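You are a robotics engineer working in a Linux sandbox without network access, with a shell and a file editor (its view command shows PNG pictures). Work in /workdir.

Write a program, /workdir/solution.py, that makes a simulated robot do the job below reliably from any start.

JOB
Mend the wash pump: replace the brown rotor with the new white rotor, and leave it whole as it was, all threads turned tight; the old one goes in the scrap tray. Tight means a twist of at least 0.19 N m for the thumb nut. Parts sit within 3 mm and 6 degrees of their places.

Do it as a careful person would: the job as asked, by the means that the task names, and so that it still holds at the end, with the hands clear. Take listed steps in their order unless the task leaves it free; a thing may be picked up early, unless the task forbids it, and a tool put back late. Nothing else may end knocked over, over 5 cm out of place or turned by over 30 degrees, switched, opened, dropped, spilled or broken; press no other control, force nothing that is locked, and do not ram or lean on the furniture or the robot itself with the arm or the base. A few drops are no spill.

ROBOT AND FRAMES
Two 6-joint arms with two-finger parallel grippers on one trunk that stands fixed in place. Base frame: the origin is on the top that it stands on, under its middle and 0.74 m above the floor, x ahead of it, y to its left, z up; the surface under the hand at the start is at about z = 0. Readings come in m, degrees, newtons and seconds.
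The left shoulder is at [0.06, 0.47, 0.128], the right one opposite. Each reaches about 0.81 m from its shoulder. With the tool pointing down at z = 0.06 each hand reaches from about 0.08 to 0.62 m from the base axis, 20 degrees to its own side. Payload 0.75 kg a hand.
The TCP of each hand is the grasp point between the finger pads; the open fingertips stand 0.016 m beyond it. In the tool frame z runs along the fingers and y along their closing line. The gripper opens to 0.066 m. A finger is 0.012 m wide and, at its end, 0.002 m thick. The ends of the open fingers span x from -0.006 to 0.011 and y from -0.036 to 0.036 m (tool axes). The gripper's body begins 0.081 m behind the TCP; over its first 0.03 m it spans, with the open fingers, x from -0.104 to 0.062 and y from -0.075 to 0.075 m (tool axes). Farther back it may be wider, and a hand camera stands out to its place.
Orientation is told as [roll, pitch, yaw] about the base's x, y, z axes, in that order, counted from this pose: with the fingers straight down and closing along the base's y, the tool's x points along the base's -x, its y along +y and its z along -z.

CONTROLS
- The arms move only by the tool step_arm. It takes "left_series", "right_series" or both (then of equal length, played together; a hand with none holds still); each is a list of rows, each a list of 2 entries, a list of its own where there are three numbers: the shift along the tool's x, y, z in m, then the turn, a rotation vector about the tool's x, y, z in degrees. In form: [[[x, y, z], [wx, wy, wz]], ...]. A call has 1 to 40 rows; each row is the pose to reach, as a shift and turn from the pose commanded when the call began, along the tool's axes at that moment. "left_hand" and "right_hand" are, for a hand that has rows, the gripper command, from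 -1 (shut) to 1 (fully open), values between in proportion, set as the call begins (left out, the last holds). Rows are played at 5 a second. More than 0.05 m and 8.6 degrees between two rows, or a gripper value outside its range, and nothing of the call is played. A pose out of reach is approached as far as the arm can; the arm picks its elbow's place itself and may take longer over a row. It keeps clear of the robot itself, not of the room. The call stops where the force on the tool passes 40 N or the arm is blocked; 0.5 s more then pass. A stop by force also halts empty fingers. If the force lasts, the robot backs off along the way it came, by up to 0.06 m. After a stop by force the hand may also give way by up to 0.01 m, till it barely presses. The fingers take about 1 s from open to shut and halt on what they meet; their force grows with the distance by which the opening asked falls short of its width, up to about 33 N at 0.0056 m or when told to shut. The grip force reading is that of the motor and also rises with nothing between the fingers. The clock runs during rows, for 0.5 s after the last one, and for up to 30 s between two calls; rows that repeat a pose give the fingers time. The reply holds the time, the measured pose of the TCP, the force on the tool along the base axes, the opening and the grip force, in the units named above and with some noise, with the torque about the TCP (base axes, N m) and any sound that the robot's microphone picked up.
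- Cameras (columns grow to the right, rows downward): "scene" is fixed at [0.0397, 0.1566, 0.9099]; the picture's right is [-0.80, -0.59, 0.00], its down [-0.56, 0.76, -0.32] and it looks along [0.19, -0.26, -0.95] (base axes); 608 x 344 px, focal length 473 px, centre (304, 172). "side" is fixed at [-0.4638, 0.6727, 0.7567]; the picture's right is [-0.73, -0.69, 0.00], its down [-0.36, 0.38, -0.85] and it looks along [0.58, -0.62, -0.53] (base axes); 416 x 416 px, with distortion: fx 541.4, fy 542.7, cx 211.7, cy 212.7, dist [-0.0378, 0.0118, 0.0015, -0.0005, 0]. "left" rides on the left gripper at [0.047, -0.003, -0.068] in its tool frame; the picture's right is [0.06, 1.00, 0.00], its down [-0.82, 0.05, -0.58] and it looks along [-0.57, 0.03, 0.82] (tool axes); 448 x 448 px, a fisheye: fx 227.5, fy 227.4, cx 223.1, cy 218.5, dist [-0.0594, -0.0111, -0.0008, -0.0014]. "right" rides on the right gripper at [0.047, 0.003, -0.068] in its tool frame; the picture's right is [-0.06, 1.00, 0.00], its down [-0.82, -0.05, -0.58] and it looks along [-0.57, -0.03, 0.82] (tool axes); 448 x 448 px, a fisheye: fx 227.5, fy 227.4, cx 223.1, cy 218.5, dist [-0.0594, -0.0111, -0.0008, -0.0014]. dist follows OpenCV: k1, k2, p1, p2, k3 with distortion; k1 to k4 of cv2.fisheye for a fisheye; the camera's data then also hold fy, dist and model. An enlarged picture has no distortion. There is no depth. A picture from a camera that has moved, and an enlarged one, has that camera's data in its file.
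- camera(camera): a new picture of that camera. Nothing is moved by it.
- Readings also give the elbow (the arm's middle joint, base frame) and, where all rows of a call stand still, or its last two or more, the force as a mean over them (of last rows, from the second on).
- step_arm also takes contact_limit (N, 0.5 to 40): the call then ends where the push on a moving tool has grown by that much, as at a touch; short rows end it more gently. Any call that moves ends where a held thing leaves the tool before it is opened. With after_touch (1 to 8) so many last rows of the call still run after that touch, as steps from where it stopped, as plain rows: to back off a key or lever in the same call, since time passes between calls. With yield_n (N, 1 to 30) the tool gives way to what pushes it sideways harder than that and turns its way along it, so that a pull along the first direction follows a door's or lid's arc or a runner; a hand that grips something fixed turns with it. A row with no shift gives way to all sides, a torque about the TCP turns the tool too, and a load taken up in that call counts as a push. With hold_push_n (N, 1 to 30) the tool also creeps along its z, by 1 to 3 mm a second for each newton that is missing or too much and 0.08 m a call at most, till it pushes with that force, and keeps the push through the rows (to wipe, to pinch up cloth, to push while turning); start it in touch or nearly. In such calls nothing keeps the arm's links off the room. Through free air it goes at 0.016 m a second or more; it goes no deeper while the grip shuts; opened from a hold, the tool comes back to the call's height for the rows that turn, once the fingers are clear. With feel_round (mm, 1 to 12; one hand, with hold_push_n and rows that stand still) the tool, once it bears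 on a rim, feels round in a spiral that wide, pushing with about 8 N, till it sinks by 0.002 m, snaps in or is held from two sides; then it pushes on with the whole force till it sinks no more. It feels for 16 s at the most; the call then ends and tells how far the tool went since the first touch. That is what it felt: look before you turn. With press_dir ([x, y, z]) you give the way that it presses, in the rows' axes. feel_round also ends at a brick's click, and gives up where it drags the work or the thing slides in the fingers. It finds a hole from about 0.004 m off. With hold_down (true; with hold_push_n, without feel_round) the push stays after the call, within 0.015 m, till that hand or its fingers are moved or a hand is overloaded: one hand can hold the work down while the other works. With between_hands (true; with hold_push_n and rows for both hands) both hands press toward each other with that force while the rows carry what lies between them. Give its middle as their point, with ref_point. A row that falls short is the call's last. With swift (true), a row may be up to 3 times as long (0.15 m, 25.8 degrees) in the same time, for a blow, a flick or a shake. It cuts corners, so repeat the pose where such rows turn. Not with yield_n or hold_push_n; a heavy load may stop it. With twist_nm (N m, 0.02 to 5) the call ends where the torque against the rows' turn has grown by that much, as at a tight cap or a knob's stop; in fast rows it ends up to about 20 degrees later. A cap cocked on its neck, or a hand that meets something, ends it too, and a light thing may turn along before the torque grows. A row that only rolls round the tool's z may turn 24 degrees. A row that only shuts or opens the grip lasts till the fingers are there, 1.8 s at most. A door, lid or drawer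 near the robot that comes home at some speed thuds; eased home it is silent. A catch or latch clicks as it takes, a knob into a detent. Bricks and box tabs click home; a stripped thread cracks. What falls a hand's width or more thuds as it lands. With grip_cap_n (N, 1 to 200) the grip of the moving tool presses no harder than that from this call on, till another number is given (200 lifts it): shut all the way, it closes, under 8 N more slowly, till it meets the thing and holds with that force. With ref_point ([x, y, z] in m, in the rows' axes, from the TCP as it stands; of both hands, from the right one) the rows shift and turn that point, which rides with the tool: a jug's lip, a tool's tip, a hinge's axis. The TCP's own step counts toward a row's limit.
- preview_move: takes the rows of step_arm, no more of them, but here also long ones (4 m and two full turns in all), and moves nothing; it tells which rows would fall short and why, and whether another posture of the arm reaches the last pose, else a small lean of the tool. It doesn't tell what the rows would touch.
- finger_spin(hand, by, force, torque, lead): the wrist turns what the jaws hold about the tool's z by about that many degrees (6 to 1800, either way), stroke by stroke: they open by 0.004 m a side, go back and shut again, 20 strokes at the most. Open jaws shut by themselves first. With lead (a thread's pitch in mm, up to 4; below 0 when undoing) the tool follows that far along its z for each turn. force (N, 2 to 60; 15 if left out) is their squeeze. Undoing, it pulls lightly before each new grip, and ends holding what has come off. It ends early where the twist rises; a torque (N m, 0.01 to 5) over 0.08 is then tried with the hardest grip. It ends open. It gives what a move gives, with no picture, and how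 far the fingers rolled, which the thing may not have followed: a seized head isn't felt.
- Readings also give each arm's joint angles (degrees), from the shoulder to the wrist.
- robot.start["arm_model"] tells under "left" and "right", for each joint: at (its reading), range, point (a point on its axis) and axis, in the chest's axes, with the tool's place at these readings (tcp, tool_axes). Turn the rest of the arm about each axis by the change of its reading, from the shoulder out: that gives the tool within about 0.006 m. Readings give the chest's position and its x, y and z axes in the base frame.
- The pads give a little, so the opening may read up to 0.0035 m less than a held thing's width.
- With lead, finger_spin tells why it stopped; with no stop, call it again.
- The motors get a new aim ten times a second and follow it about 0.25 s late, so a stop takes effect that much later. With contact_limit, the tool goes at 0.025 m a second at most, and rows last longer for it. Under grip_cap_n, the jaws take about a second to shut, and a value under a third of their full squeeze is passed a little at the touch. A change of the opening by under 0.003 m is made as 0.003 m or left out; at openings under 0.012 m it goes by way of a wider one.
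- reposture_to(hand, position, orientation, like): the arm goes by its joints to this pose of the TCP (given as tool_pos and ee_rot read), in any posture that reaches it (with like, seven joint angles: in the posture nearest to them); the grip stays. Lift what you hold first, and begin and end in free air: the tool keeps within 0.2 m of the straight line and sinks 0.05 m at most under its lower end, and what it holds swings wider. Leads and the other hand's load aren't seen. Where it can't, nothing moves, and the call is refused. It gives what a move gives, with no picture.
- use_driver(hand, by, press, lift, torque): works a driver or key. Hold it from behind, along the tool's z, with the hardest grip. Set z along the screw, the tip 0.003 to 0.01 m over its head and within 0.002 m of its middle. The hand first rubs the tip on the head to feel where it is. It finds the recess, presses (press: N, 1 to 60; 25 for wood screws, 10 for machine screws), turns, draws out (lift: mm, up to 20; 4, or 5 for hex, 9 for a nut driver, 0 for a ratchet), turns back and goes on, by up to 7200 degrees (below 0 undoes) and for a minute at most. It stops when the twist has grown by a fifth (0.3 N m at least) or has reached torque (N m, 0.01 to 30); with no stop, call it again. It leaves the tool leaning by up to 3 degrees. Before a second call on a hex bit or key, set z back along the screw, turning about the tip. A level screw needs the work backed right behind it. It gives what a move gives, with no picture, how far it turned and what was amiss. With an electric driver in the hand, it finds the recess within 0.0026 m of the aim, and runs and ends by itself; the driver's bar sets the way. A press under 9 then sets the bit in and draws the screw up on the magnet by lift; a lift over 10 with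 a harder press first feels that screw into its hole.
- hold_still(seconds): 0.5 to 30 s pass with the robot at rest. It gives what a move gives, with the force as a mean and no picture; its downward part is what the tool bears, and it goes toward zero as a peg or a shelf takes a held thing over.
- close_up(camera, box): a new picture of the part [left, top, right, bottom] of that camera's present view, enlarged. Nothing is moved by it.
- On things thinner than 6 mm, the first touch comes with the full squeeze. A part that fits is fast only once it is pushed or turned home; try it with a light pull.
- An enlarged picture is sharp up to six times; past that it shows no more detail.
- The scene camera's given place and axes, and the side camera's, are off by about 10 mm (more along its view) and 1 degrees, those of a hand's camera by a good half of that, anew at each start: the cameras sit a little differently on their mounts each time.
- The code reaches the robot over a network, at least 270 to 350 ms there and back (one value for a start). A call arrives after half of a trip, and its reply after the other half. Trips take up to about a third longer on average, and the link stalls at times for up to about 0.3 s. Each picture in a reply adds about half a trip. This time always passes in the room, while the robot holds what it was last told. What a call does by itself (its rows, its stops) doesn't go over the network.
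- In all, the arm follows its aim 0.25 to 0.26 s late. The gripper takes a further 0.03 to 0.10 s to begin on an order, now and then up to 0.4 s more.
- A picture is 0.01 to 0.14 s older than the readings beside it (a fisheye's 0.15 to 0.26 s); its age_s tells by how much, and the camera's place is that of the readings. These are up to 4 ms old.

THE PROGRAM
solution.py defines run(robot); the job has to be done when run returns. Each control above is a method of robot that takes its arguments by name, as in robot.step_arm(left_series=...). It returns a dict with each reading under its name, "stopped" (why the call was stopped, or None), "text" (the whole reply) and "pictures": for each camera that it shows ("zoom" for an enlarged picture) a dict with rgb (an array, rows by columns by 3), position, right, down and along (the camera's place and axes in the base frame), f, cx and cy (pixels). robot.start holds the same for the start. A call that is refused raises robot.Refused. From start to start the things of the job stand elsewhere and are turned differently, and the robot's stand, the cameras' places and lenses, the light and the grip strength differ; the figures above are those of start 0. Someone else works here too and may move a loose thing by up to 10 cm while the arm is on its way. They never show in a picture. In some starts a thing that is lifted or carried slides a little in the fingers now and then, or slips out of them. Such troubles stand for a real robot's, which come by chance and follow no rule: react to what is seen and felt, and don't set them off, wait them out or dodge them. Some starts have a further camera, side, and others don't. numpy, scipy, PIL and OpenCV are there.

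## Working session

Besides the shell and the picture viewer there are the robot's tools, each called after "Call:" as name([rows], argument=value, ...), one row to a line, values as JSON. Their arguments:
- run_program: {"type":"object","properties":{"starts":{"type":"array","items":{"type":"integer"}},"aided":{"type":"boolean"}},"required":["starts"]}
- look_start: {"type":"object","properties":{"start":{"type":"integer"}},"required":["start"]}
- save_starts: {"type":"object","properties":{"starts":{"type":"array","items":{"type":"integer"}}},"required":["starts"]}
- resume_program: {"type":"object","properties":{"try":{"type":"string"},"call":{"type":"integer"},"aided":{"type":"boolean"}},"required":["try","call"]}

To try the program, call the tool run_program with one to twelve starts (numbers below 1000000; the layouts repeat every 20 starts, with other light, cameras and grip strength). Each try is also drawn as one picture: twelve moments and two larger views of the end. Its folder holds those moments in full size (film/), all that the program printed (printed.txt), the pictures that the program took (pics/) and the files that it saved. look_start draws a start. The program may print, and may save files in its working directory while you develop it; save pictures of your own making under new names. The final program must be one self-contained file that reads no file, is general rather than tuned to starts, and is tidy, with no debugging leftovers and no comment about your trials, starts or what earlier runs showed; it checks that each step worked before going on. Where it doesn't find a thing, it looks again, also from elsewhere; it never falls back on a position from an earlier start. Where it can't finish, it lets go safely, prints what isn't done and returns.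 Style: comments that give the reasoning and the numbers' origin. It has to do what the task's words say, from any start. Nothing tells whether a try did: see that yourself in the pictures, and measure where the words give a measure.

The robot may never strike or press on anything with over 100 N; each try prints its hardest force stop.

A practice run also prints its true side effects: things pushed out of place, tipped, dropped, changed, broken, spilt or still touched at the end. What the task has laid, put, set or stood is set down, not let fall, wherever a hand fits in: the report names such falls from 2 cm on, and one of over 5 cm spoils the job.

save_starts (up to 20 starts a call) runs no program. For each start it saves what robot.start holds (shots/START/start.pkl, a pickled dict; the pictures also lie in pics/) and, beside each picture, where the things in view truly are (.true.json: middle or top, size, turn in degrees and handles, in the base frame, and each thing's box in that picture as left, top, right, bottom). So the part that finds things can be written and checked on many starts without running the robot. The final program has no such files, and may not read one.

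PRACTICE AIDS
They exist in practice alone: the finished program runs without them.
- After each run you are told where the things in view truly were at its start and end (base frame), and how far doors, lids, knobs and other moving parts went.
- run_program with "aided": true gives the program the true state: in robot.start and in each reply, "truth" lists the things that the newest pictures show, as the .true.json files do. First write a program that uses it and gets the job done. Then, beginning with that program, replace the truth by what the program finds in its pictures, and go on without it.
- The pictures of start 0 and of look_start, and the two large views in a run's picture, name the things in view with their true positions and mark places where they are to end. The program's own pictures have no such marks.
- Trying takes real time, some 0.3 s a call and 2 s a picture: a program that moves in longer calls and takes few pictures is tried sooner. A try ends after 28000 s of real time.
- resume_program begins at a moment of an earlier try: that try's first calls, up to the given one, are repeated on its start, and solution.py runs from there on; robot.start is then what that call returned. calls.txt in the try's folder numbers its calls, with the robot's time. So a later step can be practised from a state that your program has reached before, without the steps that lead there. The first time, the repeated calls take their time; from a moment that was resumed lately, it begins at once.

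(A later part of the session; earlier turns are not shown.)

```bash
cd /workdir; cat src/50_bench.py; sed -n 275,340p src/70_mend.py
```

```text
# ---------------------------------------------------------------------------
# What stands where on the bench.
# ---------------------------------------------------------------------------

# The bench is mapped in cells, over all that the arms reach.
CELL = 4.0
CORNER = np.array([-200.0, -560.0])
GRID = np.dstack([*np.meshgrid(CORNER[0] + CELL * np.arange(230), CORNER[1] + CELL * np.arange(281), indexing="ij"),
                  np.zeros((230, 281))])


def disc(radius):
    size = int(np.ceil(radius / CELL))
    return (np.hypot(*np.mgrid[-size:size + 1, -size:size + 1]) <= radius / CELL).astype(np.uint8)


def despeckled(plan):
    return cv2.morphologyEx(plan.astype(np.uint8), cv2.MORPH_OPEN, np.ones((2, 2), np.uint8))


def mean_within(image, radius):
    return cv2.filter2D(image, -1, disc(radius) / np.float32(disc(radius).sum()))


def plan_of(picture, tint, height):
    """Where a colour lies, as a plan of the bench, for things at a height or a plan of heights."""
    values, seen = picture.read(picture.tint(tint), GRID + np.multiply.outer(height, UP))
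    return values * seen


def find_pump(picture):
    """The plate's pose from its colours alone: the red coil with the long yellow label beside it.

    Each mark is a colour, points in the plate's frame, and whether they have that colour or must not have it.
    """
    marks = [("yellow", [(-67, y, 8) for y in np.arange(-46, 47, 4.0)], 1),
             ("yellow", [(-67, y, 8) for y in (-66, -60, 60, 66)] + [(-86, y, 0) for y in (-40, -20, 0, 20, 40)], -1),
             ("red", [(x, y, 42) for x in (-48, -42, -36) for y in (-17, -13, 13, 17)], 1),   # beside its lettering
             ("red", [(x, y, 42) for x in (-58, -42) for y in (-27, 27)] + [(-62, 0, 42)], -1)]
    places = GRID[mean_within(plan_of(picture, "red", 42), 20) > 0.1] * (1, 1, 0)
    if not len(places):
        return None
    places = places[np.argsort(np.hypot(places[:, 0] - 250, places[:, 1]))[:1500]]   # those best in reach
    tints, coil = {name: picture.tint(name) for name in ("yellow", "red")}, np.array([-42.0, 0, 0])
    yaws = np.arange(-180, 180, 3.0)
    scores = np.ones((len(yaws), len(places)))
    for row, yaw in zip(scores, yaws):
        for name, points, sign in marks:
            values, seen = picture.read(tints[name], places[:, None] + (points - coil) @ turn([0, 0, yaw]).T)
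            row *= (values * seen).mean(1) if sign > 0 else 1 - (values * seen).mean(1)
    if scores.max() < 0.35:
        return None
    first = np.unravel_index(np.argmax(scores), scores.shape)
    turned = (yaws - yaws[first[0]] + 180) % 360 - 180
    near = (np.abs(turned)[:, None] < 15) & (np.linalg.norm(places - places[first[1]], axis=1) < 15)
    rows, columns = np.nonzero(near & (scores > 0.85 * scores.max()))   # the peak is flat, so take its middle
    return upright(places[columns].mean(0), yaws[first[0]] + turned[rows].mean()) @ pose(-coil)


def find_tray(picture):
    """The middle of the tray's floor, if all of it shows: the tray is the one large yellow thing, 150 x 110 mm."""
    yellow = cv2.morphologyEx((plan_of(picture, "yellow", 25) > 0.5).astype(np.uint8), cv2.MORPH_CLOSE, disc(10))
    for contour in cv2.findContours(yellow, cv2.RETR_EXTERNAL, cv2.CHAIN_APPROX_SIMPLE)[0]:
        (column, row), sides, _ = cv2.minAreaRect(contour)
        filled = cv2.contourArea(contour) > 0.8 * np.prod(sides)
        if filled and np.abs(CELL * (np.sort(sides) + 1) - (110, 150)).max() < 20:
            return np.r_[CORNER + CELL * np.array([row, column]), 4.0]
    return None


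def find_leaflet(picture):
    """The leaflet's pose, from the bright paper along its foot and its sides. It faces the robot."""
    slope = np.array([np.sin(np.radians(27)), 0, np.cos(np.radians(27))])
    rim = np.array([(0, y, 0) for y in np.arange(-200, 201, 20)]
                   + [up * slope + (0, y, 0) for up in np.arange(15, 200, 30) for y in (-210, 210)])
    inward = np.array([slope if point[2] == 0 else (0, -np.sign(point[1]), 0) for point in rim])
    light = np.log(cv2.GaussianBlur(picture.mixes[..., LIGHT], (0, 0), 1.0) + 0.05)
    places = GRID[115:205, 80:222].reshape(-1, 3)
    best, most = None, 0.3
    for yaw in np.arange(-30, 30.1, 1.5):
        (paper, seen), (bench, _) = (picture.read(light, places[:, None] + (rim + step * inward) @ turn([0, 0, yaw]).T)
                                     for step in (6, -6))
        scores = np.where(seen, np.clip((paper - bench) / 0.2, -1, 1), 0).mean(1)
        if scores.max() > most:
            best, most = upright(places[np.argmax(scores)], yaw), scores.max()
    return best


def spots_like(picture, part, tops):
    """Places where a patch of a part's colour and size lies on the bench or the pump, the likeliest first."""
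    heights, radius = tops + part.heart, part.solids[0][4]
    plan = plan_of(picture, part.tints[0], heights)
    inner = mean_within(cv2.morphologyEx(plan, cv2.MORPH_CLOSE, disc(radius / 2)), 0.8 * radius)
    ring = np.rint(circle((0, 0, 0), (part.span + 14) / CELL, 1, count=12)[:, :2]).astype(int)
    ground = np.max([plan_of(picture, "grey", heights), plan_of(picture, "yellow", heights), tops > 0], 0)
    ground = mean_within(ground * (1 - plan), 5)
    scores = cv2.GaussianBlur(inner * np.mean([np.roll(ground, step, (0, 1)) for step in ring], 0) ** 2, (0, 0), 1.0)
    peaks = (scores == cv2.dilate(scores, disc(2 * radius))) & (scores > 0.08) & (inner > 0.2)
    spots = GRID[peaks] + np.outer(heights[peaks], UP)
    far = 0 if part.lost_at is None else np.linalg.norm((spots - part.lost_at)[:, :2], axis=1)
    return spots[np.argsort(-scores[peaks] / (1 + (far / 200) ** 2))]   # a fallen part is likelier to be near


def likely_poses(picture, part, spot, supports):
    """The few distinct poses whose silhouettes best cover a part's colours in an enlarged picture.

    The part is tried in every attitude, along the ray to the spot, resting at each height of supports.
    """
    size, reach = picture.size // 4, 14
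    colours = np.dstack([cv2.resize(picture.tint(name), size, interpolation=cv2.INTER_AREA) for name in part.tints])
    clear = picture.clear(picture.rays(4 * np.dstack(np.meshgrid(*map(np.arange, size))) + 1.5))
    target = np.pad((2 * colours - 1) * clear[..., None], [(reach, reach)] * 2 + [(0, 0)])
    inks = np.resize(np.eye(len(part.tints)), (len(part.solids), len(part.tints))).tolist()
    skin, eye, camera = part.skin() - part.heart * UP, picture.pose[:3, 3], inverse(picture.pose)
    trials = []
    for axes in part.attitudes():
        for height in supports - (skin @ axes[2]).min():
            trial = camera @ pose(eye + (spot - eye) * (height - eye[2]) / (spot - eye)[2], axes)
            rims, shape = carry(trial, skin).reshape(len(inks), -1, 3), np.zeros_like(colours)
            for k in np.argsort(-np.linalg.norm(rims.mean(1), axis=1)):   # the nearest solid is drawn last
                hull = cv2.convexHull(np.int32(4 * (picture.pixels(rims[k]) - 1.5)))
                cv2.fillConvexPoly(shape, hull, inks[k], shift=4)
            _, score, _, shift = cv2.minMaxLoc(cv2.matchTemplate(target, shape, cv2.TM_CCORR))
            trials.append((score, trial, 4.0 * (np.array(shift) - reach)))
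    poses = []
    for _, trial, shift in sorted(trials, key=lambda trial: -trial[0]):
        place = length(trial[:3, 3]) * picture.rays(picture.pixels(trial[:3, 3]) + shift)
        poses.append(picture.pose @ pose(place, trial[:3, :3]) @ pose(-part.heart * UP))
    # Silhouettes say little about tilt, so the best of each way to rest on a flat top are always given.
    groups = [poses] + [[guess for guess in poses if abs(tilt_of(guess) - tilt) < 1] for tilt in part.rests]
    return [guesses[k] for guesses in groups for k in part.distinct(guesses, 5)]


class Bench:
    """The things whose shapes are known, and a map of whatever else is in the way."""

    def __init__(self, things):
        self.things = things
        self.bare, self.clutter = np.zeros((2, *GRID.shape[:2]), bool)
        self.heights = np.zeros(GRID.shape[:2])

    def known(self, ignore=()):
        return [thing for thing in self.things if thing.pose is not None and thing not in ignore]

    def hides(self, points, eye, ignore=(), margin=1.0):
        covered = np.zeros(len(points), bool)
        for thing in self.known(ignore):
            local = carry(inverse(thing.pose), np.vstack([eye, points]))
            solids = [(*spine, radius + margin, low, high) for *spine, radius, low, high in thing.solids]
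            covered |= hidden(local[1:], local[0], solids)
        return covered

    def tops(self, ignore):
        """A plan of the heights of the things on which a part could come to lie."""
        tops = np.zeros(GRID.shape[:2], np.float32)
        for thing in self.known(ignore):
            near = np.linalg.norm(GRID - thing.pose[:3, 3] * (1, 1, 0), axis=-1) < thing.span
            for height in range(6, 120, 4):
                inside = distances(carry(inverse(thing.pose), GRID[near] + height * UP), thing.solids) < 0
                tops[near] = np.maximum(tops[near], inside * (height + 2))
        return tops

    def survey(self, picture):
        """Map what a wide picture shows within some 50 degrees of straight down."""
        eye = picture.pose[:3, 3]
        sharp, soft = (cv2.GaussianBlur(picture.mixes[..., LIGHT], (0, 0), blur) for blur in (0.8, 2.5))
        plain, seen = picture.read(picture.tint("grey") * (np.abs(sharp - soft) < 0.06), GRID)
        seen &= np.linalg.norm(GRID - eye, axis=-1) < 1.6 * eye[2]
        shown = ~self.hides(GRID[seen], eye, margin=5)
        self.bare[seen], self.clutter[seen] = shown & (plain[seen] > 0.5), shown & (plain[seen] <= 0.5)
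        # The tray and the block, the only other things about, are 30 mm high. Small patches are shadows.
        _, patches, sizes, _ = cv2.connectedComponentsWithStats(despeckled(self.clutter))
        self.heights = 30.0 * (patches > 0) * (sizes[patches, cv2.CC_STAT_AREA] * CELL ** 2 > 600)

    def room(self, arm, tool, width, ignore=(), load=None):
        """The least gap between a hand, with its forearm and the points of its load, and everything else."""
        local = hand_points(width)
        points, pads = carry(tool, local), hand_margins(local)
        wrist = carry(tool, (0, 0, -170))
        forearm = np.linspace(wrist, np.r_[arm.shoulder[:2], wrist[2]], 40)[:24]
        points, pads = np.vstack([points, forearm]), np.r_[pads, np.full(len(forearm), 55.0)]
        if load is not None:
            points, pads = np.vstack([points, carry(tool, load)]), np.r_[pads, np.zeros(len(load))]
        cells = np.clip(np.rint((points[:, :2] - CORNER) / CELL).astype(int), 0, np.array(GRID.shape[:2]) - 1)
        gaps = points[:, 2] - self.heights[cells[:, 0], cells[:, 1]]
        for thing in self.known(ignore):
            near = np.linalg.norm(points[:, :2] - thing.pose[:2, 3], axis=1) < thing.span + 80
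            if near.any():
                gaps[near] = np.minimum(gaps[near], distances(carry(inverse(thing.pose), points[near]), thing.solids))
        return (gaps - pads).min()

    def free_places(self, part, near, margin):
        """Places of bare bench with a margin round a part, the nearest first. The map's clutter includes shadows."""
        free = CELL * cv2.distanceTransform(1 - despeckled(~self.bare), cv2.DIST_L2, 3)
        places = GRID[::4, ::4][free[::4, ::4] > part.span + 0.4 * margin]
        for thing in self.known([part]):
            places = places[distances(carry(inverse(thing.pose), places + 5 * UP), thing.solids) > part.span + margin]
        return places[np.argsort(np.linalg.norm(places[:, :2] - near[:2], axis=1))]
    def set_down(self, arm, tool):
        """Lower the held part to where the tool's pose puts it on a flat top, and let go."""
        def bottom(tool):
            return carry(tool @ part.grip, part.skin())[:, 2].min()

        part = arm.held
        goal, floor = tool @ part.grip, bottom(tool)
        self.travel(arm, raised(tool, 35))
        self.feel(arm)
        if tilt_of(tool @ part.grip) > tilt_of(goal) + 8:
            raise Trouble(f"the {part.name} has swung in the fingers")
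        tool = raised(tool, floor - bottom(tool))
        arm.move(raised(tool, 14), speed=60)
        arm.settle(raised(tool, 10), 3, 2.5)
        arm.glide(raised(tool, -4), 12)
        if bottom(arm.tool) > floor + 7:
            raise Trouble(f"something is in the way under the {part.name}")
        self.release(arm, part)
        if tilt_of(goal) > 5:   # it has toppled one way or the other
            self.look_at(arm, part.middle, 200)
            part.lose()

    def parking(self, arm):
        """The middle of where an arm puts parts down: between the pump and its shoulder."""
        pump = self.plate.pose[:3, 3]
        return pump + 170 * unit((arm.shoulder + (150, 0, 0) - pump) * (1, 1, 0))

    def park(self, arm):
        """Put the held part on bare bench where an able arm can take it, upright if the grip allows."""
        part, able = arm.held, self.able(arm.held)
        near = self.parking(arm) if arm in able else np.array([280.0, 0, 0])   # both arms reach there
        # One that stays on its side has to be taken again with the opposite slant. So it is laid across
        # the arm, which slants to either side alike, and differently each time in case something is in the way.
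        wound = (90, -90, 60, -120, 120, -60)[self.layings % 6] * (part.lean > 100)
        self.layings += part.lean > 100
        for margin, slant in product((35, 12), (SLANT - 2, SLANT - 8, 25, 10)):
            places = [place for place in self.bench.free_places(part, near, margin) if place[0] > 60
                      and 200 < length(place - arm.shoulder) < 640 and self.arm_for(part, place) in able]
            hold = part.landing(slant) @ inverse(part.grip)
            for place in places[:120:1 if part.lean < 10 else 3]:
                tools = self.poses_for(arm, upright(place), hold, wound=wound)
                if part.stands:   # unturned, it can be put back just as it was taken
                    tools = [upright(place, yaw_of(part.pose)) @ hold] + ([] if part.symmetry and slant > 30 else tools)
                enough = np.clip(lowest_tip(tools[0], opening(arm.width)) - 0.5, 0, ROOM)
                tool, room = self.choose(arm, tools, opening(arm.width), lift=60, enough=enough)
                if room >= enough:
                    return self.set_down(arm, tool)
        raise Trouble(f"there is no free place for the {part.name}")

    def seat(self, arm, wound=0.0):
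        """Lower the held part into the pump, with the wrist wound as asked where the part's spin is free.

        Tells whether that can be done as the part is held.
        """
        part = arm.held
        options = self.poses_for(arm, self.seat_of(part), inverse(part.grip), part.symmetry, wound)
        tool, room = self.choose(arm, options, opening(part.girth), lift=part.entry + 35)
        if room < -ROOM:
            return False
        spin = yaw_of(inverse(self.seat_of(part)) @ tool @ part.grip)
        # First onto its guides, then a little past its seat. A part that stays too high has met a rim.
        stages = [(part.entry - 8.5, 4.0)] + [(-2.5, 4.5)] * (part.entry > 10)
        self.travel(arm, raised(tool, part.entry + 32))
        for _ in range(5):
            arm.settle(raised(tool, part.entry + 32), 3, 4)
            if not self.feel(arm):
```

```bash
cd /workdir; cat src/60_job.py; cat dev/resume.py | wc; cat dev/x3.py; cat dev/b.sh; cat dev/res.py
```

```text
# ---------------------------------------------------------------------------
# Looking and moving about.
# ---------------------------------------------------------------------------

SPINS = [0] + [sign * spin for spin in range(15, 181, 15) for sign in (1, -1)][:-1]
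LEANS = (0, 12, 24, -12, 35, -24)
SLANT = 47   # any farther from upright, and the hand's camera or body meets the bench
ROOM = 4.0   # the gap that is enough for a careful move; a quick one keeps four times that


def raised(tool, by):
    return shifted(tool, by * UP)


def box_about(place, half):
    return np.asarray(place) + half * np.array([[x, y, 0] for x in (-1, 1) for y in (-1, 1)])


class Crew:
    """Both arms and what they know of the bench. One arm works while the other waits at its side."""

    def __init__(self, robot):
        self.link = Link(robot)
        self.left, self.right = Arm(self.link, "left"), Arm(self.link, "right")
        self.plate, self.motor = Plate("plate"), Motor("motor")
        self.mast, self.leaflet = Mast("mast", np.eye(4)), Leaflet("leaflet")
        self.tall = [self.mast, self.leaflet, self.left.foot, self.right.foot]   # no part comes to lie on these
        self.bench = Bench([self.plate, self.motor, *self.tall])
        self.working = None

    # --- moving ---

    def room(self, arm, tool, width=None, ignore=(), loaded=True):
        """The hand's least gap at a pose. A lost part may lie on any low thing, so then high poses count as better."""
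        width, load = width or arm.width, carry(arm.held.grip, arm.held.skin()) if arm.held and loaded else None
        room = self.bench.room(arm, tool, width, [arm.held, *ignore], load)
        for part in self.bench.things:
            if part.pose is None and part.lost_at is not None:
                lower = raised(tool, -max(60, 1.5 * part.height))
                room = min(room, max(-2, self.bench.room(arm, lower, width, [arm.held, *self.tall], load)))
        return room

    def choose(self, arm, tools, width=None, ignore=(), lift=0.0, enough=ROOM):
        """The first of some poses that is in reach and has room, or else the roomiest; and its room.

        With lift, the pose must be in reach that much higher too, and have room to back out and to go on rising.
        """
        best, most = None, -np.inf
        for tool in tools:
            ways_out = [raised(tool, up) for up in (lift / 2, lift, lift + 70)]
            ways_out += [tool @ pose((0, 0, -back)) for back in (25, 70)]
            room = np.inf
            for tried in [tool] + (ways_out if lift else []):
                room = min(room, self.room(arm, tried, width, ignore, loaded=False))
                if room <= most + 0.5:
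                    break
            else:
                if arm.reaches(tool, width or arm.width) and (not lift or arm.reaches(raised(tool, lift))):
                    best, most = tool, room
                    if room >= enough:
                        break
        return best, most

    def tightest(self, arm, route):
        """The least room along a route. Going straight up or down, as onto a part, is not judged."""
        least = np.inf
        for start, end in zip(route, route[1:]):
            way, turned = gap(end, start)[:3], abs(arm.wound(end) - arm.wound(start))
            if length(way[:2]) > 2 or turned > 2 or length(start[:3, 2] - end[:3, 2]) > 0.05:
                shares = np.linspace(0, 1, 2 + int(max(length(way) / 12, turned / 8)))
                least = min(least, *(self.room(arm, arm.between(start, end, share)) for share in shares))
        return least

    def way_up(self, arm, tool, height, nearer, unwound):
        """A route from a pose up to a height and nearer the shoulder. Under the mast, it goes sideways first."""
        def above(height, nearer=0, unwound=False):
            place, axes = np.r_[tool[:2, 3], max(height, tool[2, 3])], tool[:3, :3]
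            if unwound:
                axes = swing(-UP, tool[:3, 2]) @ pointing_down(place, arm.outward(place))[:3, :3]
            inward = unit((arm.shoulder - place) * (1, 1, 0))
            tools = (pose(place + step * inward, axes) for step in range(nearer, 300, 20))
            return next(filter(arm.reaches, tools), None)

        middles = [[above(min(height, 130)), above(height)]]   # at 130 the fingertips are over the studs
        middles += [[above(low), above(low, nearer)] for low in (130, 0) if nearer]
        top = above(height, nearer, unwound)
        routes = [[corner for corner in (tool, *middle, top) if corner is not None] for middle in middles]
        return max(routes, key=partial(self.tightest, arm)) if nearer else routes[0]

    def travel(self, arm, target):
        """Go up, across and down, no higher than needed; round the mast, nearer the shoulder and unwound."""
        start, best, most = arm.tool, None, -np.inf
        wanted = min(4 * ROOM, max(ROOM, min(self.room(arm, raised(tool, 60)) for tool in (start, target)) - 2))
        for detour, extra in product(((0, False), (0, True), (60, True), (140, True)), (0, 25, 50, 80, 120, 170)):
            height = max(start[2, 3], target[2, 3]) + extra
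            out, back = (self.way_up(arm, tool, height, *detour) for tool in (start, target))
            room = self.tightest(arm, out + back[::-1])
            if room > most + 1:
                best, most = out + back[::-1], room
            if room >= wanted:
                break
        if most < -ROOM:
            raise Trouble(f"the {arm.side} arm has no clear way")
        corners = [start]
        for tool, after in zip(best[1:], best[2:]):
            if length(gap(tool, corners[-1])) + length(gap(after, tool)) > length(gap(after, corners[-1])) + 1:
                corners.append(tool)
        arm.move(*corners[1:], target)

    def rest_pose(self, arm):
        """Straight ahead of the shoulder, out of the other arm's way and the fixed camera's view."""
        return pointing_down((arm.shoulder[0] + 240, arm.shoulder[1], 240))

    def use(self, arm):
        """Make an arm the working one."""
        if self.working not in (None, arm):
            self.travel(self.working, self.rest_pose(self.working))
        self.working = arm
        if not arm.learnt:
            self.calibrate(arm)
        return arm

    def look_at(self, arm, place, height=150.0, aside=35.0, spin=0):
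        """Bring the camera over a place: a little short of it, so that the sides of things show too."""
        def tools(distance):
            for lean in LEANS:
                for offset in SPINS[:13] if lean else SPINS:
                    ahead = turn([0, 0, arm.outward(place) + spin + offset])
                    axes = ahead @ turn([0, -lean, 0]) @ FINGERS_DOWN
                    eye = place + ahead @ turn([0, -lean, 0]) @ (-aside, 0, distance)
                    yield pose(eye - axes @ arm.mount()[:3, 3], axes)

        for extra in (0, 35, 70, 110):
            tool, room = self.choose(arm, tools(height + extra), enough=4 * ROOM)
            if room >= 0:
                break
        else:
            raise Trouble(f"the {arm.side} hand cannot get over a place to look at it")
        if not arm.held:
            arm.fingers(66)
        self.travel(arm, tool)

    # --- looking ---

    def fit(self, arm, picture, thing, guess, slack, reach=0, depths=(0,)):
        """Fit a thing's outline, less what the fingers and the other things hide of it."""
        def outline(view):
            eye = inverse(view)[:3, 3]
            rows = thing.outline(eye)
            rows = rows[~behind_fingers(carry(arm.mount() @ view, np.vstack([eye, rows[:, :3]])), arm.width)]
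            in_room = carry(guess, np.vstack([eye, rows[:, :3]]))
            return rows[~self.bench.hides(in_room[1:], in_room[0], [thing, self.plate], 0.5)]

        fit = best_fit(picture, outline, inverse(picture.pose) @ guess, slack, reach, depths, thing.rough)
        fit.pose = picture.pose @ thing.refined(picture, fit.view)
        return fit

    def sight(self, arm, thing, slack, reach=25, depths=(0,)):
        """Look closely at a thing where it should be, and note where it is. Tells whether it is there."""
        picture = arm.picture(carry(thing.pose, thing.skin(5)))
        fit = self.fit(arm, picture, thing, thing.pose, slack, reach, depths)
        if fit.share < 0.5 or fit.count < 15:
            return False
        thing.pose = fit.pose
        return True

    def see_plate(self, arm, guess=None):
        """Correct the arm's idea of its pose by the plate. Tells whether the plate was seen well."""
        guess = self.plate.pose if guess is None else guess
        picture = arm.picture(carry(guess, box_about((0, 0, 8), 78)))
        fit = self.fit(arm, picture, self.plate, guess, [15, 15, 15, 4, 4, 4], 60, (0, -10, 10, -20, 20))
        if fit.share < 0.6 or fit.count < 50:
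            return False
        arm.learn(picture, self.plate, fit)
        return True

    def see_pump(self, arm):
        """Correct the arm by the plate, then see where the motor has moved within its play."""
        self.see_plate(arm)
        self.sight(arm, self.motor, [0.7, 0.7, 0.1, 0.05, 0.05, 0.8], 0)

    def survey(self, arm):
        picture = arm.picture()
        self.bench.survey(picture)
        return picture

    def scene_pictures(self):
        """The fixed camera's whole view, then an enlargement of the bench between the arms."""
        data = self.link.call("camera", camera="scene")["pictures"]["scene"]
        grey = bench_grey(data["rgb"])
        whole = Picture(data, grey)
        if self.leaflet.pose is None:
            self.leaflet.pose = find_leaflet(whole)
        yield whole
        corners = whole.pixels(carry(inverse(whole.pose), box_about((220, 50, 0), 200)))
        box = np.clip([corners.min(0), corners.max(0)], 0, whole.size).astype(int).ravel().tolist()
        yield Picture(self.link.call("close_up", camera="scene", box=box)["pictures"]["zoom"], grey)

    def nearer_arm(self, place):
        return min((self.left, self.right), key=lambda arm: length(arm.shoulder - place))

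    def overlook(self, arm, place):
        """A wide picture from on high, taken as near a place as the arm gets with ease."""
        away = (place - arm.shoulder) * (1, 1, 0)
        self.look_at(arm, arm.shoulder * (1, 1, 0) + unit(away) * np.clip(length(away), 220, 510), 330, 0)
        return self.survey(arm)

    def wide_pictures(self):
        """Ever more views of the bench: the working hand's, the fixed camera's, then both hands' from on high."""
        if self.working:
            yield self.survey(self.working)
            self.travel(self.working, self.rest_pose(self.working))
        yield from self.scene_pictures()
        for x, y in ((250, 200), (250, -200), (280, 20), (80, 230), (80, -230), (350, 400)):   # each shows some 500
            place = np.array([x, y, 0])
            arm = self.nearer_arm(place)
            if self.plate.pose is not None:
                self.use(arm)
            elif self.working:
                self.travel(self.working, self.rest_pose(self.working))
            self.working = arm
            yield self.overlook(arm, place)

    def set_up(self):
        """Move the arms out of the fixed camera's view and find the pump, which fixes the frame."""
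        for arm in (self.left, self.right):
            arm.fingers(66)
            arm.move(shifted(self.rest_pose(arm), max(0.0, arm.tool[2, 3] - 240) * UP), self.rest_pose(arm))
        for picture in self.wide_pictures():
            self.plate.pose = self.motor.pose = find_pump(picture)
            if self.plate.pose is not None:
                return
        raise Trouble("the pump is nowhere to be seen")

    def calibrate(self, arm):
        """Find where the camera sits on the hand, then learn the arm's errors from views of the plate."""
        for turned in (0, 60, -60, 120):
            self.travel(arm, self.rest_pose(arm) @ upright((0, 0, 0), turned))
            picture = arm.picture(carry(arm.tool, [(x, y, TIP - 5) for x in (-15, 20) for y in (-50, 50)]))
            fit = best_fit(picture, lambda view: finger_outline(arm.width), inverse(arm.told_mount),
                           [8, 8, 8, 0.5, 0.5, 0.5], 60, (0, -8, 8, -16, 16))
            if fit.share > 0.75:
                arm.finger_mount = inverse(fit.view)
                break
        else:
            raise Trouble(f"the {arm.side} camera does not show the fingers")
        views = 0   # four that differ in height and spin tell the errors apart; the last two are spares
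        for view in ((290, 40, 0), (230, 110, 0), (240, 10, 70), (240, 10, -70), (300, 80, 40), (200, 40, 0)):
            if views < 4:
                self.look_at(arm, self.plate.pose[:3, 3], *view)
                views += self.see_plate(arm, None if arm.learnt else find_pump(arm.picture()))
                if arm.learnt:
                    self.survey(arm)
        if views < 2:
            raise Trouble(f"the {arm.side} camera does not show the pump's plate")
        self.mast.pose = pose(np.mean([each.errors[8:11] for each in (self.left, self.right) if each.learnt], axis=0))
        for each in (self.left, self.right):
            each.foot.pose = pose((each.shoulder if each.learnt else carry(self.mast.pose, each.shoulder)) * (1, 1, 0))
      5       4  166150

OFFSET=158; STOP=6
_st0=Repair.steps
def _st1(self):
    S=_st0(self)
    def fix():
        arm=self.left
        self.link.call('reposture_to',hand='left',position=list(arm.reading('tool_pos')),orientation=list(arm.reading('ee_rot')))
        arm.aim=fix.aim
        n=self.nuts[1]; n.pose=pose(arm.tool[:3,3]); n.lose()
        return True
    fix.aim=self.left.reported()
    return [('fix',fix)]+S
Repair.steps=_st1
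for _n in ('slide','straddle','release'): _trace(Repair,_n)
cd /workdir; (cat src/*.py; echo "TRACE='calibrate find identify plan_righting lift park seat scrap back_off'.split()"; cat dev/rig3.py $1 $2) > solution.py; python -c "import ast;ast.parse(open('solution.py').read())"
# res.py RUNDIR STEP [CALL] -> dev/resume.py ; prints the call number
import pickle,sys,base64,zlib
S,F=pickle.load(open(sys.argv[1]+'/snaps.pkl','rb')); i,call,text=[s for s in S if s[0]==int(sys.argv[2])][0]
F['pictures']={k:{**v,'rgb':v['rgb'][::4,::4]} for k,v in F['pictures'].items()}
pack=lambda o:f"pickle.loads(zlib.decompress(base64.b64decode('{base64.b64encode(zlib.compress(pickle.dumps(o))).decode()}')))"
since=[]
if len(sys.argv)>3:
    LOG=pickle.load(open(sys.argv[1]+'/log.pkl','rb')); off=S[0][1]
    since=[(k,{a:b for a,b in r.items() if a not in('pictures','text','truth','note')}) for name,k,r in LOG[call-off+1:int(sys.argv[3])-off+1] if name=='step_arm']; call=int(sys.argv[3])
open('/workdir/dev/resume.py','w').write(f"\nRESUME=({i},'{text}')\nOFFSET={call}\nFIRST={pack(F)}\nSINCE={pack(since)}\n")
print('call',call)
```

```bash
cd /workdir; cat src/30_parts.py; cat dev/rig3.py
```

```text
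# ---------------------------------------------------------------------------
# The fingers and the pump's parts, as measured from enlarged pictures.
# ---------------------------------------------------------------------------

PAD_MIDDLE = 3.0   # how far the middle of the pads lies from the wrist's axis, along the tool's x


def finger_outline(width):
    """The end of each finger and the two edges that run back from it, in the tool's frame."""
    rows = []
    for side in (-1, 1):
        y = side * width / 2
        rows += [line((-1, y, TIP), (7.3, y, TIP), (0, -side, 0), spacing=0.6),
                 line((-2.2, y + 0.1 * side, TIP - 1), (-9.7, y + 2.13 * side, TIP - 22), (0, -side, 0), spacing=1),
                 line((8.33, y + 2.38 * side, TIP - 1), (12.55, y + 11.35 * side, TIP - 22), (1, 0, 0), spacing=1)]
    return np.vstack(rows)


def behind_fingers(points, width):
    """Which points, in the tool's frame with the eye's place first, the fingers hide."""
    eye, points = points[0], points[1:]
    covered = np.zeros(len(points), bool)
    for z in np.arange(TIP + 0.5, -45, -2.0):
        back = TIP - z
        x, y, _ = (eye + (points - eye) * ((z - eye[2]) / np.maximum(points[:, 2:] - eye[2], 1e-3))).T
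        covered |= ((points[:, 2] > z) & (x > -3 - 0.36 * back) & (x < 9.3 + 0.2 * back)
                    & (np.abs(y) > width / 2 - 0.8 + 0.1 * back) & (np.abs(y) < width / 2 + 3.2 + 0.45 * back))
    return covered


def lowest_tip(tool, width):
    return carry(tool, hand_points(width)[:18])[:, 2].min()


def hand_points(width):
    """Points all over the fingers, the camera and the gripper's body, in the tool's frame."""
    points = []
    for back in np.arange(0, 96, 6):
        inner, outer = width / 2 + 0.1 * back, min(width / 2 + 2.5 + 0.43 * back, 75)
        points += [(x, side * y, TIP - back) for side in (-1, 1) for y in (inner, (inner + outer) / 2, outer)
                   for x in np.linspace(-2 - 0.36 * back, 8.3 + 0.2 * back, 3)]
    points += [(x, y, z) for x in (32, 47, 64) for y in (-15, 0, 15) for z in (-60, -72)]
    points += [(x, y, -81) for x in np.linspace(-104, 62, 15) for y in np.linspace(-75, 75, 13)]
    points += [(x, y, z) for x in np.linspace(-104, 70, 6) for y in np.linspace(-75, 75, 6) for z in (-111, -150)]
    return np.array(points)


def hand_margins(points):
    """Only the fingers' shape is known exactly, so the camera and the body count as 8 larger."""
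    return np.where(points[:, 2] < -55, 8.0, 0.0)


class Thing:
    """Something with known edges and a known bulk, and the pose at which it was last seen."""

    solids = []
    rough = 0.1      # how far its true edges stray from the outline
    lost_at = None   # while its pose is unknown: where it was last

    def __init__(self, name, pose=None):
        self.name, self.pose = name, pose

    def unhidden(self, rows, eye, beyond=False):
        """The edges that the thing itself does not hide; with beyond, those that do not have it behind them."""
        cores = [(*spine, radius - 0.8, low + 0.8, high - 0.8) for *spine, radius, low, high in self.solids]
        return rows[~hidden(rows[:, :3], eye, cores, beyond)]

    def outline(self, eye):
        """The edges that show from a place in the thing's own frame."""
        return self.unhidden(self.edges(eye), eye)

    def refined(self, picture, view):
        """A fitted pose with what the outline cannot tell put right."""
        return view

    @property
    def span(self):
        """How far it reaches from its axis."""
        return max(max(np.hypot(x0, y0), np.hypot(x1, y1)) + radius for x0, y0, x1, y1, radius, _, _ in self.solids)

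    def skin(self, margin=0.0):
        """Points round the rims of the solids, 64 for each."""
        round_about = circle((0, 0, 0), 1, 1, count=16)[:, :3]
        return np.vstack([(x, y, z) + (radius + margin) * round_about
                          for x0, y0, x1, y1, radius, low, high in self.solids
                          for x, y in ((x0, y0), (x1, y1)) for z in (low, high)])


class Mast(Thing):
    """The robot's trunk: a round foot, and a pole that leans back by 17 degrees."""

    solids = ([(0, 0, 0, 0, 50, 0, 60), (0, 0, 0, 0, 38, 60, 100)]
              + [(27 - 0.3 * z, 0, 9 - 0.3 * z, 0, 22, z, z + 60) for z in range(100, 700, 60)])


class Foot(Thing):
    """An arm's foot plate, the space over it that the robot keeps its hands out of, and the box behind it."""

    solids = [(0, 0, 0, 0, 106, 0, 20), (0, 0, 0, 0, 113, 20, 70), (-100, 0, -150, 0, 65, 0, 45)]


class Leaflet(Thing):
    """An A3 board that leans back by 27 degrees. The origin is in the middle of its foot, x away from the robot."""

    # Only the fixed camera measures it, so these steps stand 15 proud of it, except at its foot, where parts may roll.
    solids = [(x, -205, x, 205, 20, 0, min(2 * x + 10, 280)) for x in range(19, 200, 14)]


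class Plate(Thing):
    """The fixed plate with its cradle. The origin is on the bench under the rotor, x toward the outlet."""

    solids = ([(-66, y, 66, y, 9, 0, 8) for y in np.linspace(-66, 66, 12)]
              + [(-28, y, 28, y, 9, 0, 26) for y in (-36, 36)])

    def outline(self, eye):
        """The yellow label, the four screws and the black cradle."""
        rows = [line((-73.2, -50, 8), (-73.2, 50, 8), (1, 0, 0), YELLOW, 0.25),
                line((-61.1, -50, 8), (-61.1, 50, 8), (-1, 0, 0), YELLOW, 0.25)]
        for side in (-1, 1):
            rows.append(line((-72, 50 * side, 8), (-63, 50 * side, 8), (0, -side, 0), YELLOW, 0.25, spacing=1))
            z = 8 if side * eye[1] > 44.6 else 26   # the foot of a wall that faces the eye, else its top
            rows.append(line((-36, 44.6 * side, z), (36, 44.6 * side, z), (0, side, 0), LIGHT, 0.15))
            for end in (-1, 1):
                rows.append(circle((66 * end, 66 * side, 8.5), 4.05, -1, LIGHT, 0.08, 24))
                z = 8 if end * eye[0] > 36.6 else 26
                x = 36.6 * end
                rows.append(line((x, 32 * side, z), (x, 44 * side, z), (end, 0, 0), LIGHT, 0.15, spacing=1))
        return np.vstack(rows)


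STUDS = (52.0, -52.0)   # their y on the motor


class Motor(Thing):
    """The motor, which lies loose in the cradle with about 0.6 mm of play. Its frame is like the plate's."""

    solids = ([(0, 0, 0, 0, 31, 44, 58), (0, -52, 0, 52, 10, 52, 58), (0, 0, 0, 0, 18.2, 58, 63),
               (-40, -10, -40, 10, 10.5, 12, 42), (-25, -10, -25, 10, 10.5, 12, 42), (-60, -7, -60, 7, 4, 28, 32)]
              + [(0, y, 0, y, 3, 58, 102) for y in STUDS])

    def edges(self, eye):
        """The red seal, the sides of the red coil, and the studs."""
        rows = [circle((0, 0, 58), 27.63, 1, RED, 0.1, 70), circle((0, 0, 58), 24.97, -1, RED, 0.1, 70)]
        for y in (20.7, -20.7):
            if np.sign(y) * eye[1] < 17:
                rows.append(line((-46, y, 38.6), (-26, y, 38.6), (0, -np.sign(y), 0), RED, 0.1, spacing=1))
        rows += [flanks((0, y, 60), (0, y, 90), 2.85, eye, 0, LIGHT, 0.04) for y in STUDS]
        return np.vstack(rows)


class Part(Thing):
    """A part that comes off. Its frame has the origin in its foot and z up its axis.

    radius and height are those of the round body that the fingers take, waist is
    where their tips go, seat is the foot's height in the pump, and entry tells how
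    far above its seat the part first meets what guides it. tints colour its
    solids in turn. It is sought by the first, which is centred at the height heart.
    spare_grips are other ways to take it when it has fallen: a point, the width
    there, and whether the fingers close along the axis instead of across it.
    """

    rests = (0, 90, 180)   # the tilts at which it can lie on a flat top
    symmetry = 0           # the least spin after which it looks the same; 0 for any
    stud = 0.0             # the y of its seat on the motor
    grip = None            # while it is held: its pose in the tool's frame

    @property
    def girth(self):
        return 2 * self.radius

    @property
    def middle(self):
        return carry(self.pose, (0, 0, self.height / 2))

    @property
    def top(self):
        return np.r_[self.middle[:2], carry(self.pose, self.skin())[:, 2].max()]

    @property
    def stands(self):
        return tilt_of(self.pose) < 10

    @property
    def level(self):
        """Its pose without the few degrees of tilt that a fit leaves on a part that stands."""
        return upright(self.middle - self.height / 2 * UP, yaw_of(self.pose)) if self.stands else self.pose

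    @property
    def lean(self):
        """While it is held: the angle between its axis and the fingers."""
        return 180 - tilt_of(self.grip)

    def colours(self, picture):
        return np.max([picture.tint(name) for name in self.tints], 0)

    def lose(self):
        self.lost_at, self.pose = self.middle, None

    def hold(self, lean, spin, point=None, endwise=False):
        """The tool's pose in the part's frame, leaning about the line along which the fingers close.

        From the side, the tips must pass well beyond the axis, and the pads' middle must lie on it.
        """
        axes = turn([0, 0, spin]) @ turn([0, -lean, 0]) @ FINGERS_DOWN @ turn([0, 0, 90 * endwise])
        sideways = np.sin(np.radians(lean)) ** 2
        return pose(point or (0, 0, self.waist + 3), axes) @ pose((-PAD_MIDDLE * sideways, 0, 3 + 3 * sideways - TIP))

    def landing(self, slant):
        """Its pose on the bench, over the origin, as upright as a hand that slants by so much can hold it."""
        axes = turn(unit(np.cross(UP, self.grip[2, :3])) * max(0.0, self.lean - slant))
        return pose(np.r_[-axes[:2, 2] * self.height / 2, -(self.skin() @ axes[2]).min()], axes)

    def distinct(self, poses, count):
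        """The numbers of the first few poses that differ by more than 20 degrees in a way that shows."""
        axes, kept = [0, 2] if self.symmetry == 360 else [2], []
        for number, candidate in enumerate(poses):
            if len(kept) < count and all(np.abs(candidate - poses[k])[:3, axes].max() > 0.35 for k in kept):
                kept.append(number)
        return kept

    def tipped(self, start, height, angles):
        """A pose tipped to eight sides, about the point of its axis at a height."""
        pivot, sides = pose(height * UP), circle((0, 0, 0), 1, 1, count=8)[:, :3]
        return [bridged(start @ pivot, np.r_[0, 0, 0, angle * side]) @ inverse(pivot)
                for angle in angles for side in sides]

    def attitudes(self):
        """Every way it might lie, some 15 degrees apart."""
        spins = range(0, 360, 20) if self.symmetry == 360 else [0]
        return [turn([0, 0, yaw]) @ turn([tilt, 0, 0]) @ turn([0, 0, spin])
                for tilt in range(0, 181, 15) for spin in spins
                for yaw in np.linspace(0, 360, max(1, round(24 * np.sin(np.radians(tilt)))), endpoint=False)]


class Nut(Part):
    tints, heart = ["yellow"], 8
    radius, height, waist, seat, entry = 12.2, 14, 5.5, 96, 6
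    solids = [(0, 0, 0, 0, 12.2, 4, 14), (0, 0, 0, 0, 7, 0, 4)]
    spare_grips = [((0, 0, 7), 14, True)]
    rough = 0.35

    def __init__(self, name, stud):
        super().__init__(name)
        self.stud, self.twist = stud, 0.0

    def edges(self, eye):
        """The knurl and the boss under it against the background, the bore, and from below the boss's rim."""
        body = np.vstack([drum(12.2, 4.3, 13.7, eye, 1, YELLOW, 0.12), drum(7, 0.2, 4, eye, 1, YELLOW, 0.12)])
        rows = [self.unhidden(body, eye, beyond=True)]
        if abs(eye[2] - 7) > 0.3 * length(eye):
            rows.append(circle((0, 0, 14 * (eye[2] > 0)), 3.2, -1, LIGHT, 0.03, 30))
        if eye[2] < -0.6 * length(eye):
            rows.append(drum(7, 0, 3, eye, 0, LIGHT, 0.03))
        return np.vstack(rows)


class Ring(Part):
    tints, heart = ["blue"], 12.5
    radius, height, waist, seat, entry = 23.0, 25, 14, 58, 20
    solids = [(0, 0, 0, 0, 23, 0, 25)]
    spare_grips = [((0, 0, 12.5), 25, True)]
    symmetry = 60

    def edges(self, eye):
        rows = [drum(22.95, 0.2, 24.5, eye, 1, BLUE, 0.1)]
        if eye[2] > 25:
            rows.append(circle((0, 0, 25), 8.85, -1, BLUE, 0.1, 50, eye, 100))
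        elif eye[2] < 0:
            rows.append(circle((0, 0, 0), 19, -1, LIGHT, 0.05, 80, eye, 100))
        return np.vstack(rows)

    def refined(self, picture, view):
        """The spin, from the six dark windows in its wall; they are 19 degrees wide."""
        eye = inverse(view)[:3, 3]
        if length(eye[:2]) < 35:
            return view
        angles = np.degrees(np.arctan2(eye[1], eye[0])) + np.arange(-45, 45.1, 0.5)
        wall = np.array([[turn([0, 0, angle]) @ (23, 0, z) for z in (11, 13.5, 16)] for angle in angles])
        shade = picture.sample(picture.mixes, picture.pixels(carry(view, wall)))[..., LIGHT].mean(1)
        rise = np.gradient(cv2.GaussianBlur(shade, (0, 0), 1.5).ravel())
        spins = np.arange(-30, 30, 0.5)
        off = (angles - spins[:, None]) % 60 - 30   # from the nearest window's middle
        votes = (np.exp(-(off - 9.5) ** 2 / 2) - np.exp(-(off + 9.5) ** 2 / 2)) @ rise
        return view @ upright((0, 0, 0), spins[np.argmax(votes)])


class Rotor(Part):
    heart, rests = 38, (0, 75, 180)
    radius, height, waist, seat, entry = 17.0, 46, 37, 32, 31
    solids = [(0, 0, 0, 0, 17, 32, 46), (0, 0, 0, 0, 9.5, 0, 28)]
    spare_grips = [((0, 0, 19), 19, False), ((0, 0, 7), 19, False), ((0, 0, 23), 46, True)]
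    rough = 0.25

    def __init__(self, name, *tints):
        super().__init__(name)
        self.tints = tints

    def edges(self, eye):
        """The stem, the rims of the impeller, which is open at the side, and its eye."""
        if "white" in self.tints:
            stem, rim = (-1, LIGHT, 0.08), (1, LIGHT, 0.04)
        else:   # the brown one is as light as the bench, and shows by its hue alone
            stem, rim = (0, BLUE, 0.05), (0, YELLOW, 0.04)
        rows = [drum(9.5, 0.3, 27.5, eye, *stem)]
        for z, shows in ((45.8, eye[2] > 46), (32.2, eye[2] < 32)):
            rows.append(circle((0, 0, z), 17, *rim, 64, -eye if shows else eye, 110 if shows else 60))
        if eye[2] > 46:
            rows.append(circle((0, 0, 45.8), 7.4, -1, LIGHT, 0.08, 44, eye, 120))
        return np.vstack(rows)


class Housing(Part):
    tints, heart, rests = ["black"], 20, (0, 90, 120, 135, 180)
    radius, height, waist, seat, entry = 14.6, 56, 41, 58, 44
    solids = [(0, 0, 0, 0, 28.75, 0, 32), (0, 0, 0, 0, 14.9, 32, 56), (0, -52, 0, 52, 2, 0, 30),
              (20, -8.7, 52, -8.7, 9, 8, 25)] + [(0, y, 0, y, 8, 0, 32) for y in STUDS]
    spare_grips = [((0, 0, 51), 29.2, False), ((0, 0, 16), 57.5, False)] + [((0, y, 16), 16, False) for y in STUDS]
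    symmetry = 360

    def edges(self, eye):
        rows = np.vstack([drum(28.75, 0, 32, eye, -1, LIGHT, 0.04), drum(14.85, 33, 55.5, eye, -1, LIGHT, 0.04),
                          flanks((30, -8.7, 16.5), (52, -8.7, 16.5), 8.9, eye, -1, LIGHT, 0.04)]
                         + [drum(8, 0, 31.8, eye, -1, LIGHT, 0.04, y) for y in STUDS])
        return self.unhidden(rows, eye, beyond=True)   # black on black shows no edge

    def refined(self, picture, view):
        """Only the outlet tells which way round it is, and that has few edges: so look on which side it is black."""
        outlet, black = list(product((34, 39, 44, 49), (-12.7, -4.7), (12.5, 20.5))), picture.tint("black")
        views = [view, view @ upright((0, 0, 0), 180)]
        readings = [picture.read(black, carry(picture.pose @ each, outlet)) for each in views]
        here, opposite = (np.mean((1 - dark) * seen) for dark, seen in readings)   # the shares that are not black
        return views[int(here > opposite + 0.4)]


# ---- development rig ----
import pickle,time,traceback
np.set_printoptions(precision=2,suppress=True,linewidth=200)
LOG=[]; FITS=[]
_call=Link.call
def _logged(self,name,**k):
    if not LOG: LOG.append(('start',{},self.robot.start))
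    t=time.time(); r=_call(self,name,**k); LOG.append((name,k,dict(r,real=time.time()-t)))
    if r.get('stopped'): note('STOP',name,r['stopped'])
    for l in r['text'].split('\n'):
        if 'sound' in l or 'heard' in l: note('SOUND',l)
    return r
Link.call=_logged
import sys
NOTES=open('notes.txt','w')
_print=print
def print(*a,**k): _print(*a,file=NOTES,flush=True); _print(*a) if not str(a[0]).startswith('#') else None
def note(*a): print(f'#{len(LOG)-1}',*[np.round(x,2) if isinstance(x,(float,np.floating)) else x for x in a])
_picture=Arm.picture
def _pic(self,points=None):
    p=_picture(self,points); p.n=len(LOG)-1; LOG[-1][2]['note']=dict(camera=p.pose,mount=self.mount(),width=self.width,side=self.side,grey=self.grey,fits=[]); return p
Arm.picture=_pic
_ne=nearest_edges; LASTE=[None]
def nearest_edges(picture,rows,*a):
    r=_ne(picture,rows,*a); LASTE[0]=(rows,r[1]&(np.abs(r[0])<1.5)); return r
_Fi=Fit.__init__
def _Fi2(self,*a):
    _Fi(self,*a)
    if self.share>0: self.rows,self.matched=LASTE[0]
Fit.__init__=_Fi2
def _after(name,g):
    f=getattr(Repair,name)
    def h(self,*a,**k):
        r=f(self,*a,**k); g(self,r,*a,**k); return r
    setattr(Repair,name,h)
_after('judge',lambda s,r,arm,pic,part,gs:note('judge',part.name,*[f"| {a.pose[:3,3].round()} t{tilt_of(a.pose):.0f} y{yaw_of(a.pose):.0f} {a.share:.2f} c{a.colour:.2f} {a.worth:.0f}" for a in (r if len(r)<5 else sorted(r,key=lambda f:-f.worth)[:3])]))
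_after('stroke',lambda s,r,arm,nut,way,pace,**k:note('stroke',way,pace,bool(r),nut.pose[2,3],carry(inverse(arm.tool),nut.middle),arm.reading('torque')[2]))
_after('tighten',lambda s,r,arm,nut:note('tighten',r,nut.twist,arm.width,carry(inverse(arm.tool),nut.middle)))
_after('seated',lambda s,r,part:note('check',part.name,r,six_of(inverse(s.seat_of(part))@part.pose)))
_after('feel',lambda s,r,arm:note('feel',arm.held.name,r,f'lean {arm.held.lean:.0f}',gap(arm.held.pose,s.seat_of(arm.held))[:3]))
_after('neighbour',lambda s,r,*a:note('neighbour',r.name))
_fit=Crew.fit
def _f(self,arm,picture,thing,guess,*a,**k):
    f=_fit(self,arm,picture,thing,guess,*a,**k)
    if hasattr(f,'rows'): LOG[picture.n][2]['note']['fits'].append(dict(name=thing.name,view=f.view,rows=f.rows,matched=f.matched,share=f.share,pose=f.pose,guess=guess,plate=self.plate.pose,held=arm.held is thing))
    return f
Crew.fit=_f
def _trace(cls,name):
    f=getattr(cls,name)
    def g(self,*a,**k):
        note(f't={self.link.readings["clock"]:.0f}',name,*[getattr(x,'name',getattr(x,'side','')) for x in a]); return f(self,*a,**k)
    setattr(cls,name,g)
for _n in TRACE: _trace(Repair,_n)
_init=Repair.__init__
def _i(self,robot): _init(self,robot); JOB.append(self)
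JOB=[]; Repair.__init__=_i
_persist=Repair.persist
def _p2(self,attempt,troubled=False):
    def a():
        try: return attempt()
        except Trouble: raise
        except Exception: note('EXC',traceback.format_exc()); raise
    return _persist(self,a,troubled)
Repair.persist=_p2
_run=run
def run(robot):
    t=time.time()
    try: _run(robot)
    finally:
        print('real',round(time.time()-t),'cpu',round(time.process_time()))
        b=JOB[0].bench; LOG[0][2]['bench']=dict(bare=b.bare,clutter=b.clutter,heights=b.heights)
        pickle.dump(LOG,open('log.pkl','wb'))

# snapshots
import io,zlib,base64
class _P(pickle.Pickler):
    def persistent_id(s,o):
        if isinstance(o,type) and globals().get(o.__name__) is o and o.__name__!='partial' and o.__module__==Link.__module__: return o.__name__
        if isinstance(o,Link): return 'link'
        if isinstance(o,np.ndarray) and o.shape==(448,448,3) or isinstance(o,np.ndarray) and o.shape==(448,448,4): return 'none'
def _snap(job):
    b=io.BytesIO(); _P(b).dump(job.__dict__); return base64.b64encode(zlib.compress(b.getvalue())).decode()
def _restore(job,text):
    class U(pickle.Unpickler):
        def persistent_load(s,i): return job.link if i=='link' else None if i=='none' else globals()[i]
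    job.__dict__.update(U(io.BytesIO(zlib.decompress(base64.b64decode(text)))).load())
SNAPS=[]; RESUME=None; STOP=None; OFFSET=0
_steps=Repair.steps
def _st(self):
    first=0
    if RESUME:
        first=RESUME[0]; _restore(self,RESUME[1]); now=self.link.readings
        for k,r in SINCE:
            self.link.readings=r; arm=self.left if 'left_series' in k else self.right; row=k[arm.side+'_series'][-1]
            arm.aim=arm.reported() if r['stopped'] else arm.aim@nudge(np.r_[1000*np.array(row[0]),row[1]])
        self.link.readings=now
        if 'experiment' in globals(): return [('experiment',lambda:experiment(self) or True)]
    def wrap(i,name,f):
        def g():
            if not SNAPS or SNAPS[-1][0]!=i: SNAPS.append((i,OFFSET+max(0,len(LOG)-1),_snap(self))); note(f't={self.link.readings["clock"]:.0f} STEP {i}',name)
            return f()
        return g
    return [(name,wrap(i,name,f)) for i,(name,f) in enumerate(_steps(self))][first:STOP]
Repair.steps=_st
_run2=run
def run(robot):
    if RESUME:
        st=dict(robot.start if 'left_tool_pos' in robot.start else robot.hold_still(seconds=0.5)); st.update(FIRST); 
        class R:
            start=st; Refused=robot.Refused
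            def __getattr__(s,n): return getattr(robot,n)
        r=R()
    try: _run2(r if RESUME else robot)
    finally: pickle.dump((SNAPS,{k:LOG[0][2][k] for k in ('pictures','arm_model','chest position')}),open('snaps.pkl','wb'))

def true(name,near=None):
    for _,_,r in LOG[::-1]:
        t=r.get('truth')
        if t:
            T=[x for x in (t['things'] if isinstance(t,dict) else t) if name in x['name'] and 'centre' in x]
            if near is not None: T=[x for x in T if abs(1000*x['centre'][1]-near)<30]
            if T: return f"{np.rint(1000*np.array(T[0]['centre'])).astype(int)} y{T[0]['yaw']:.0f} t{T[0]['tilt']}"
```

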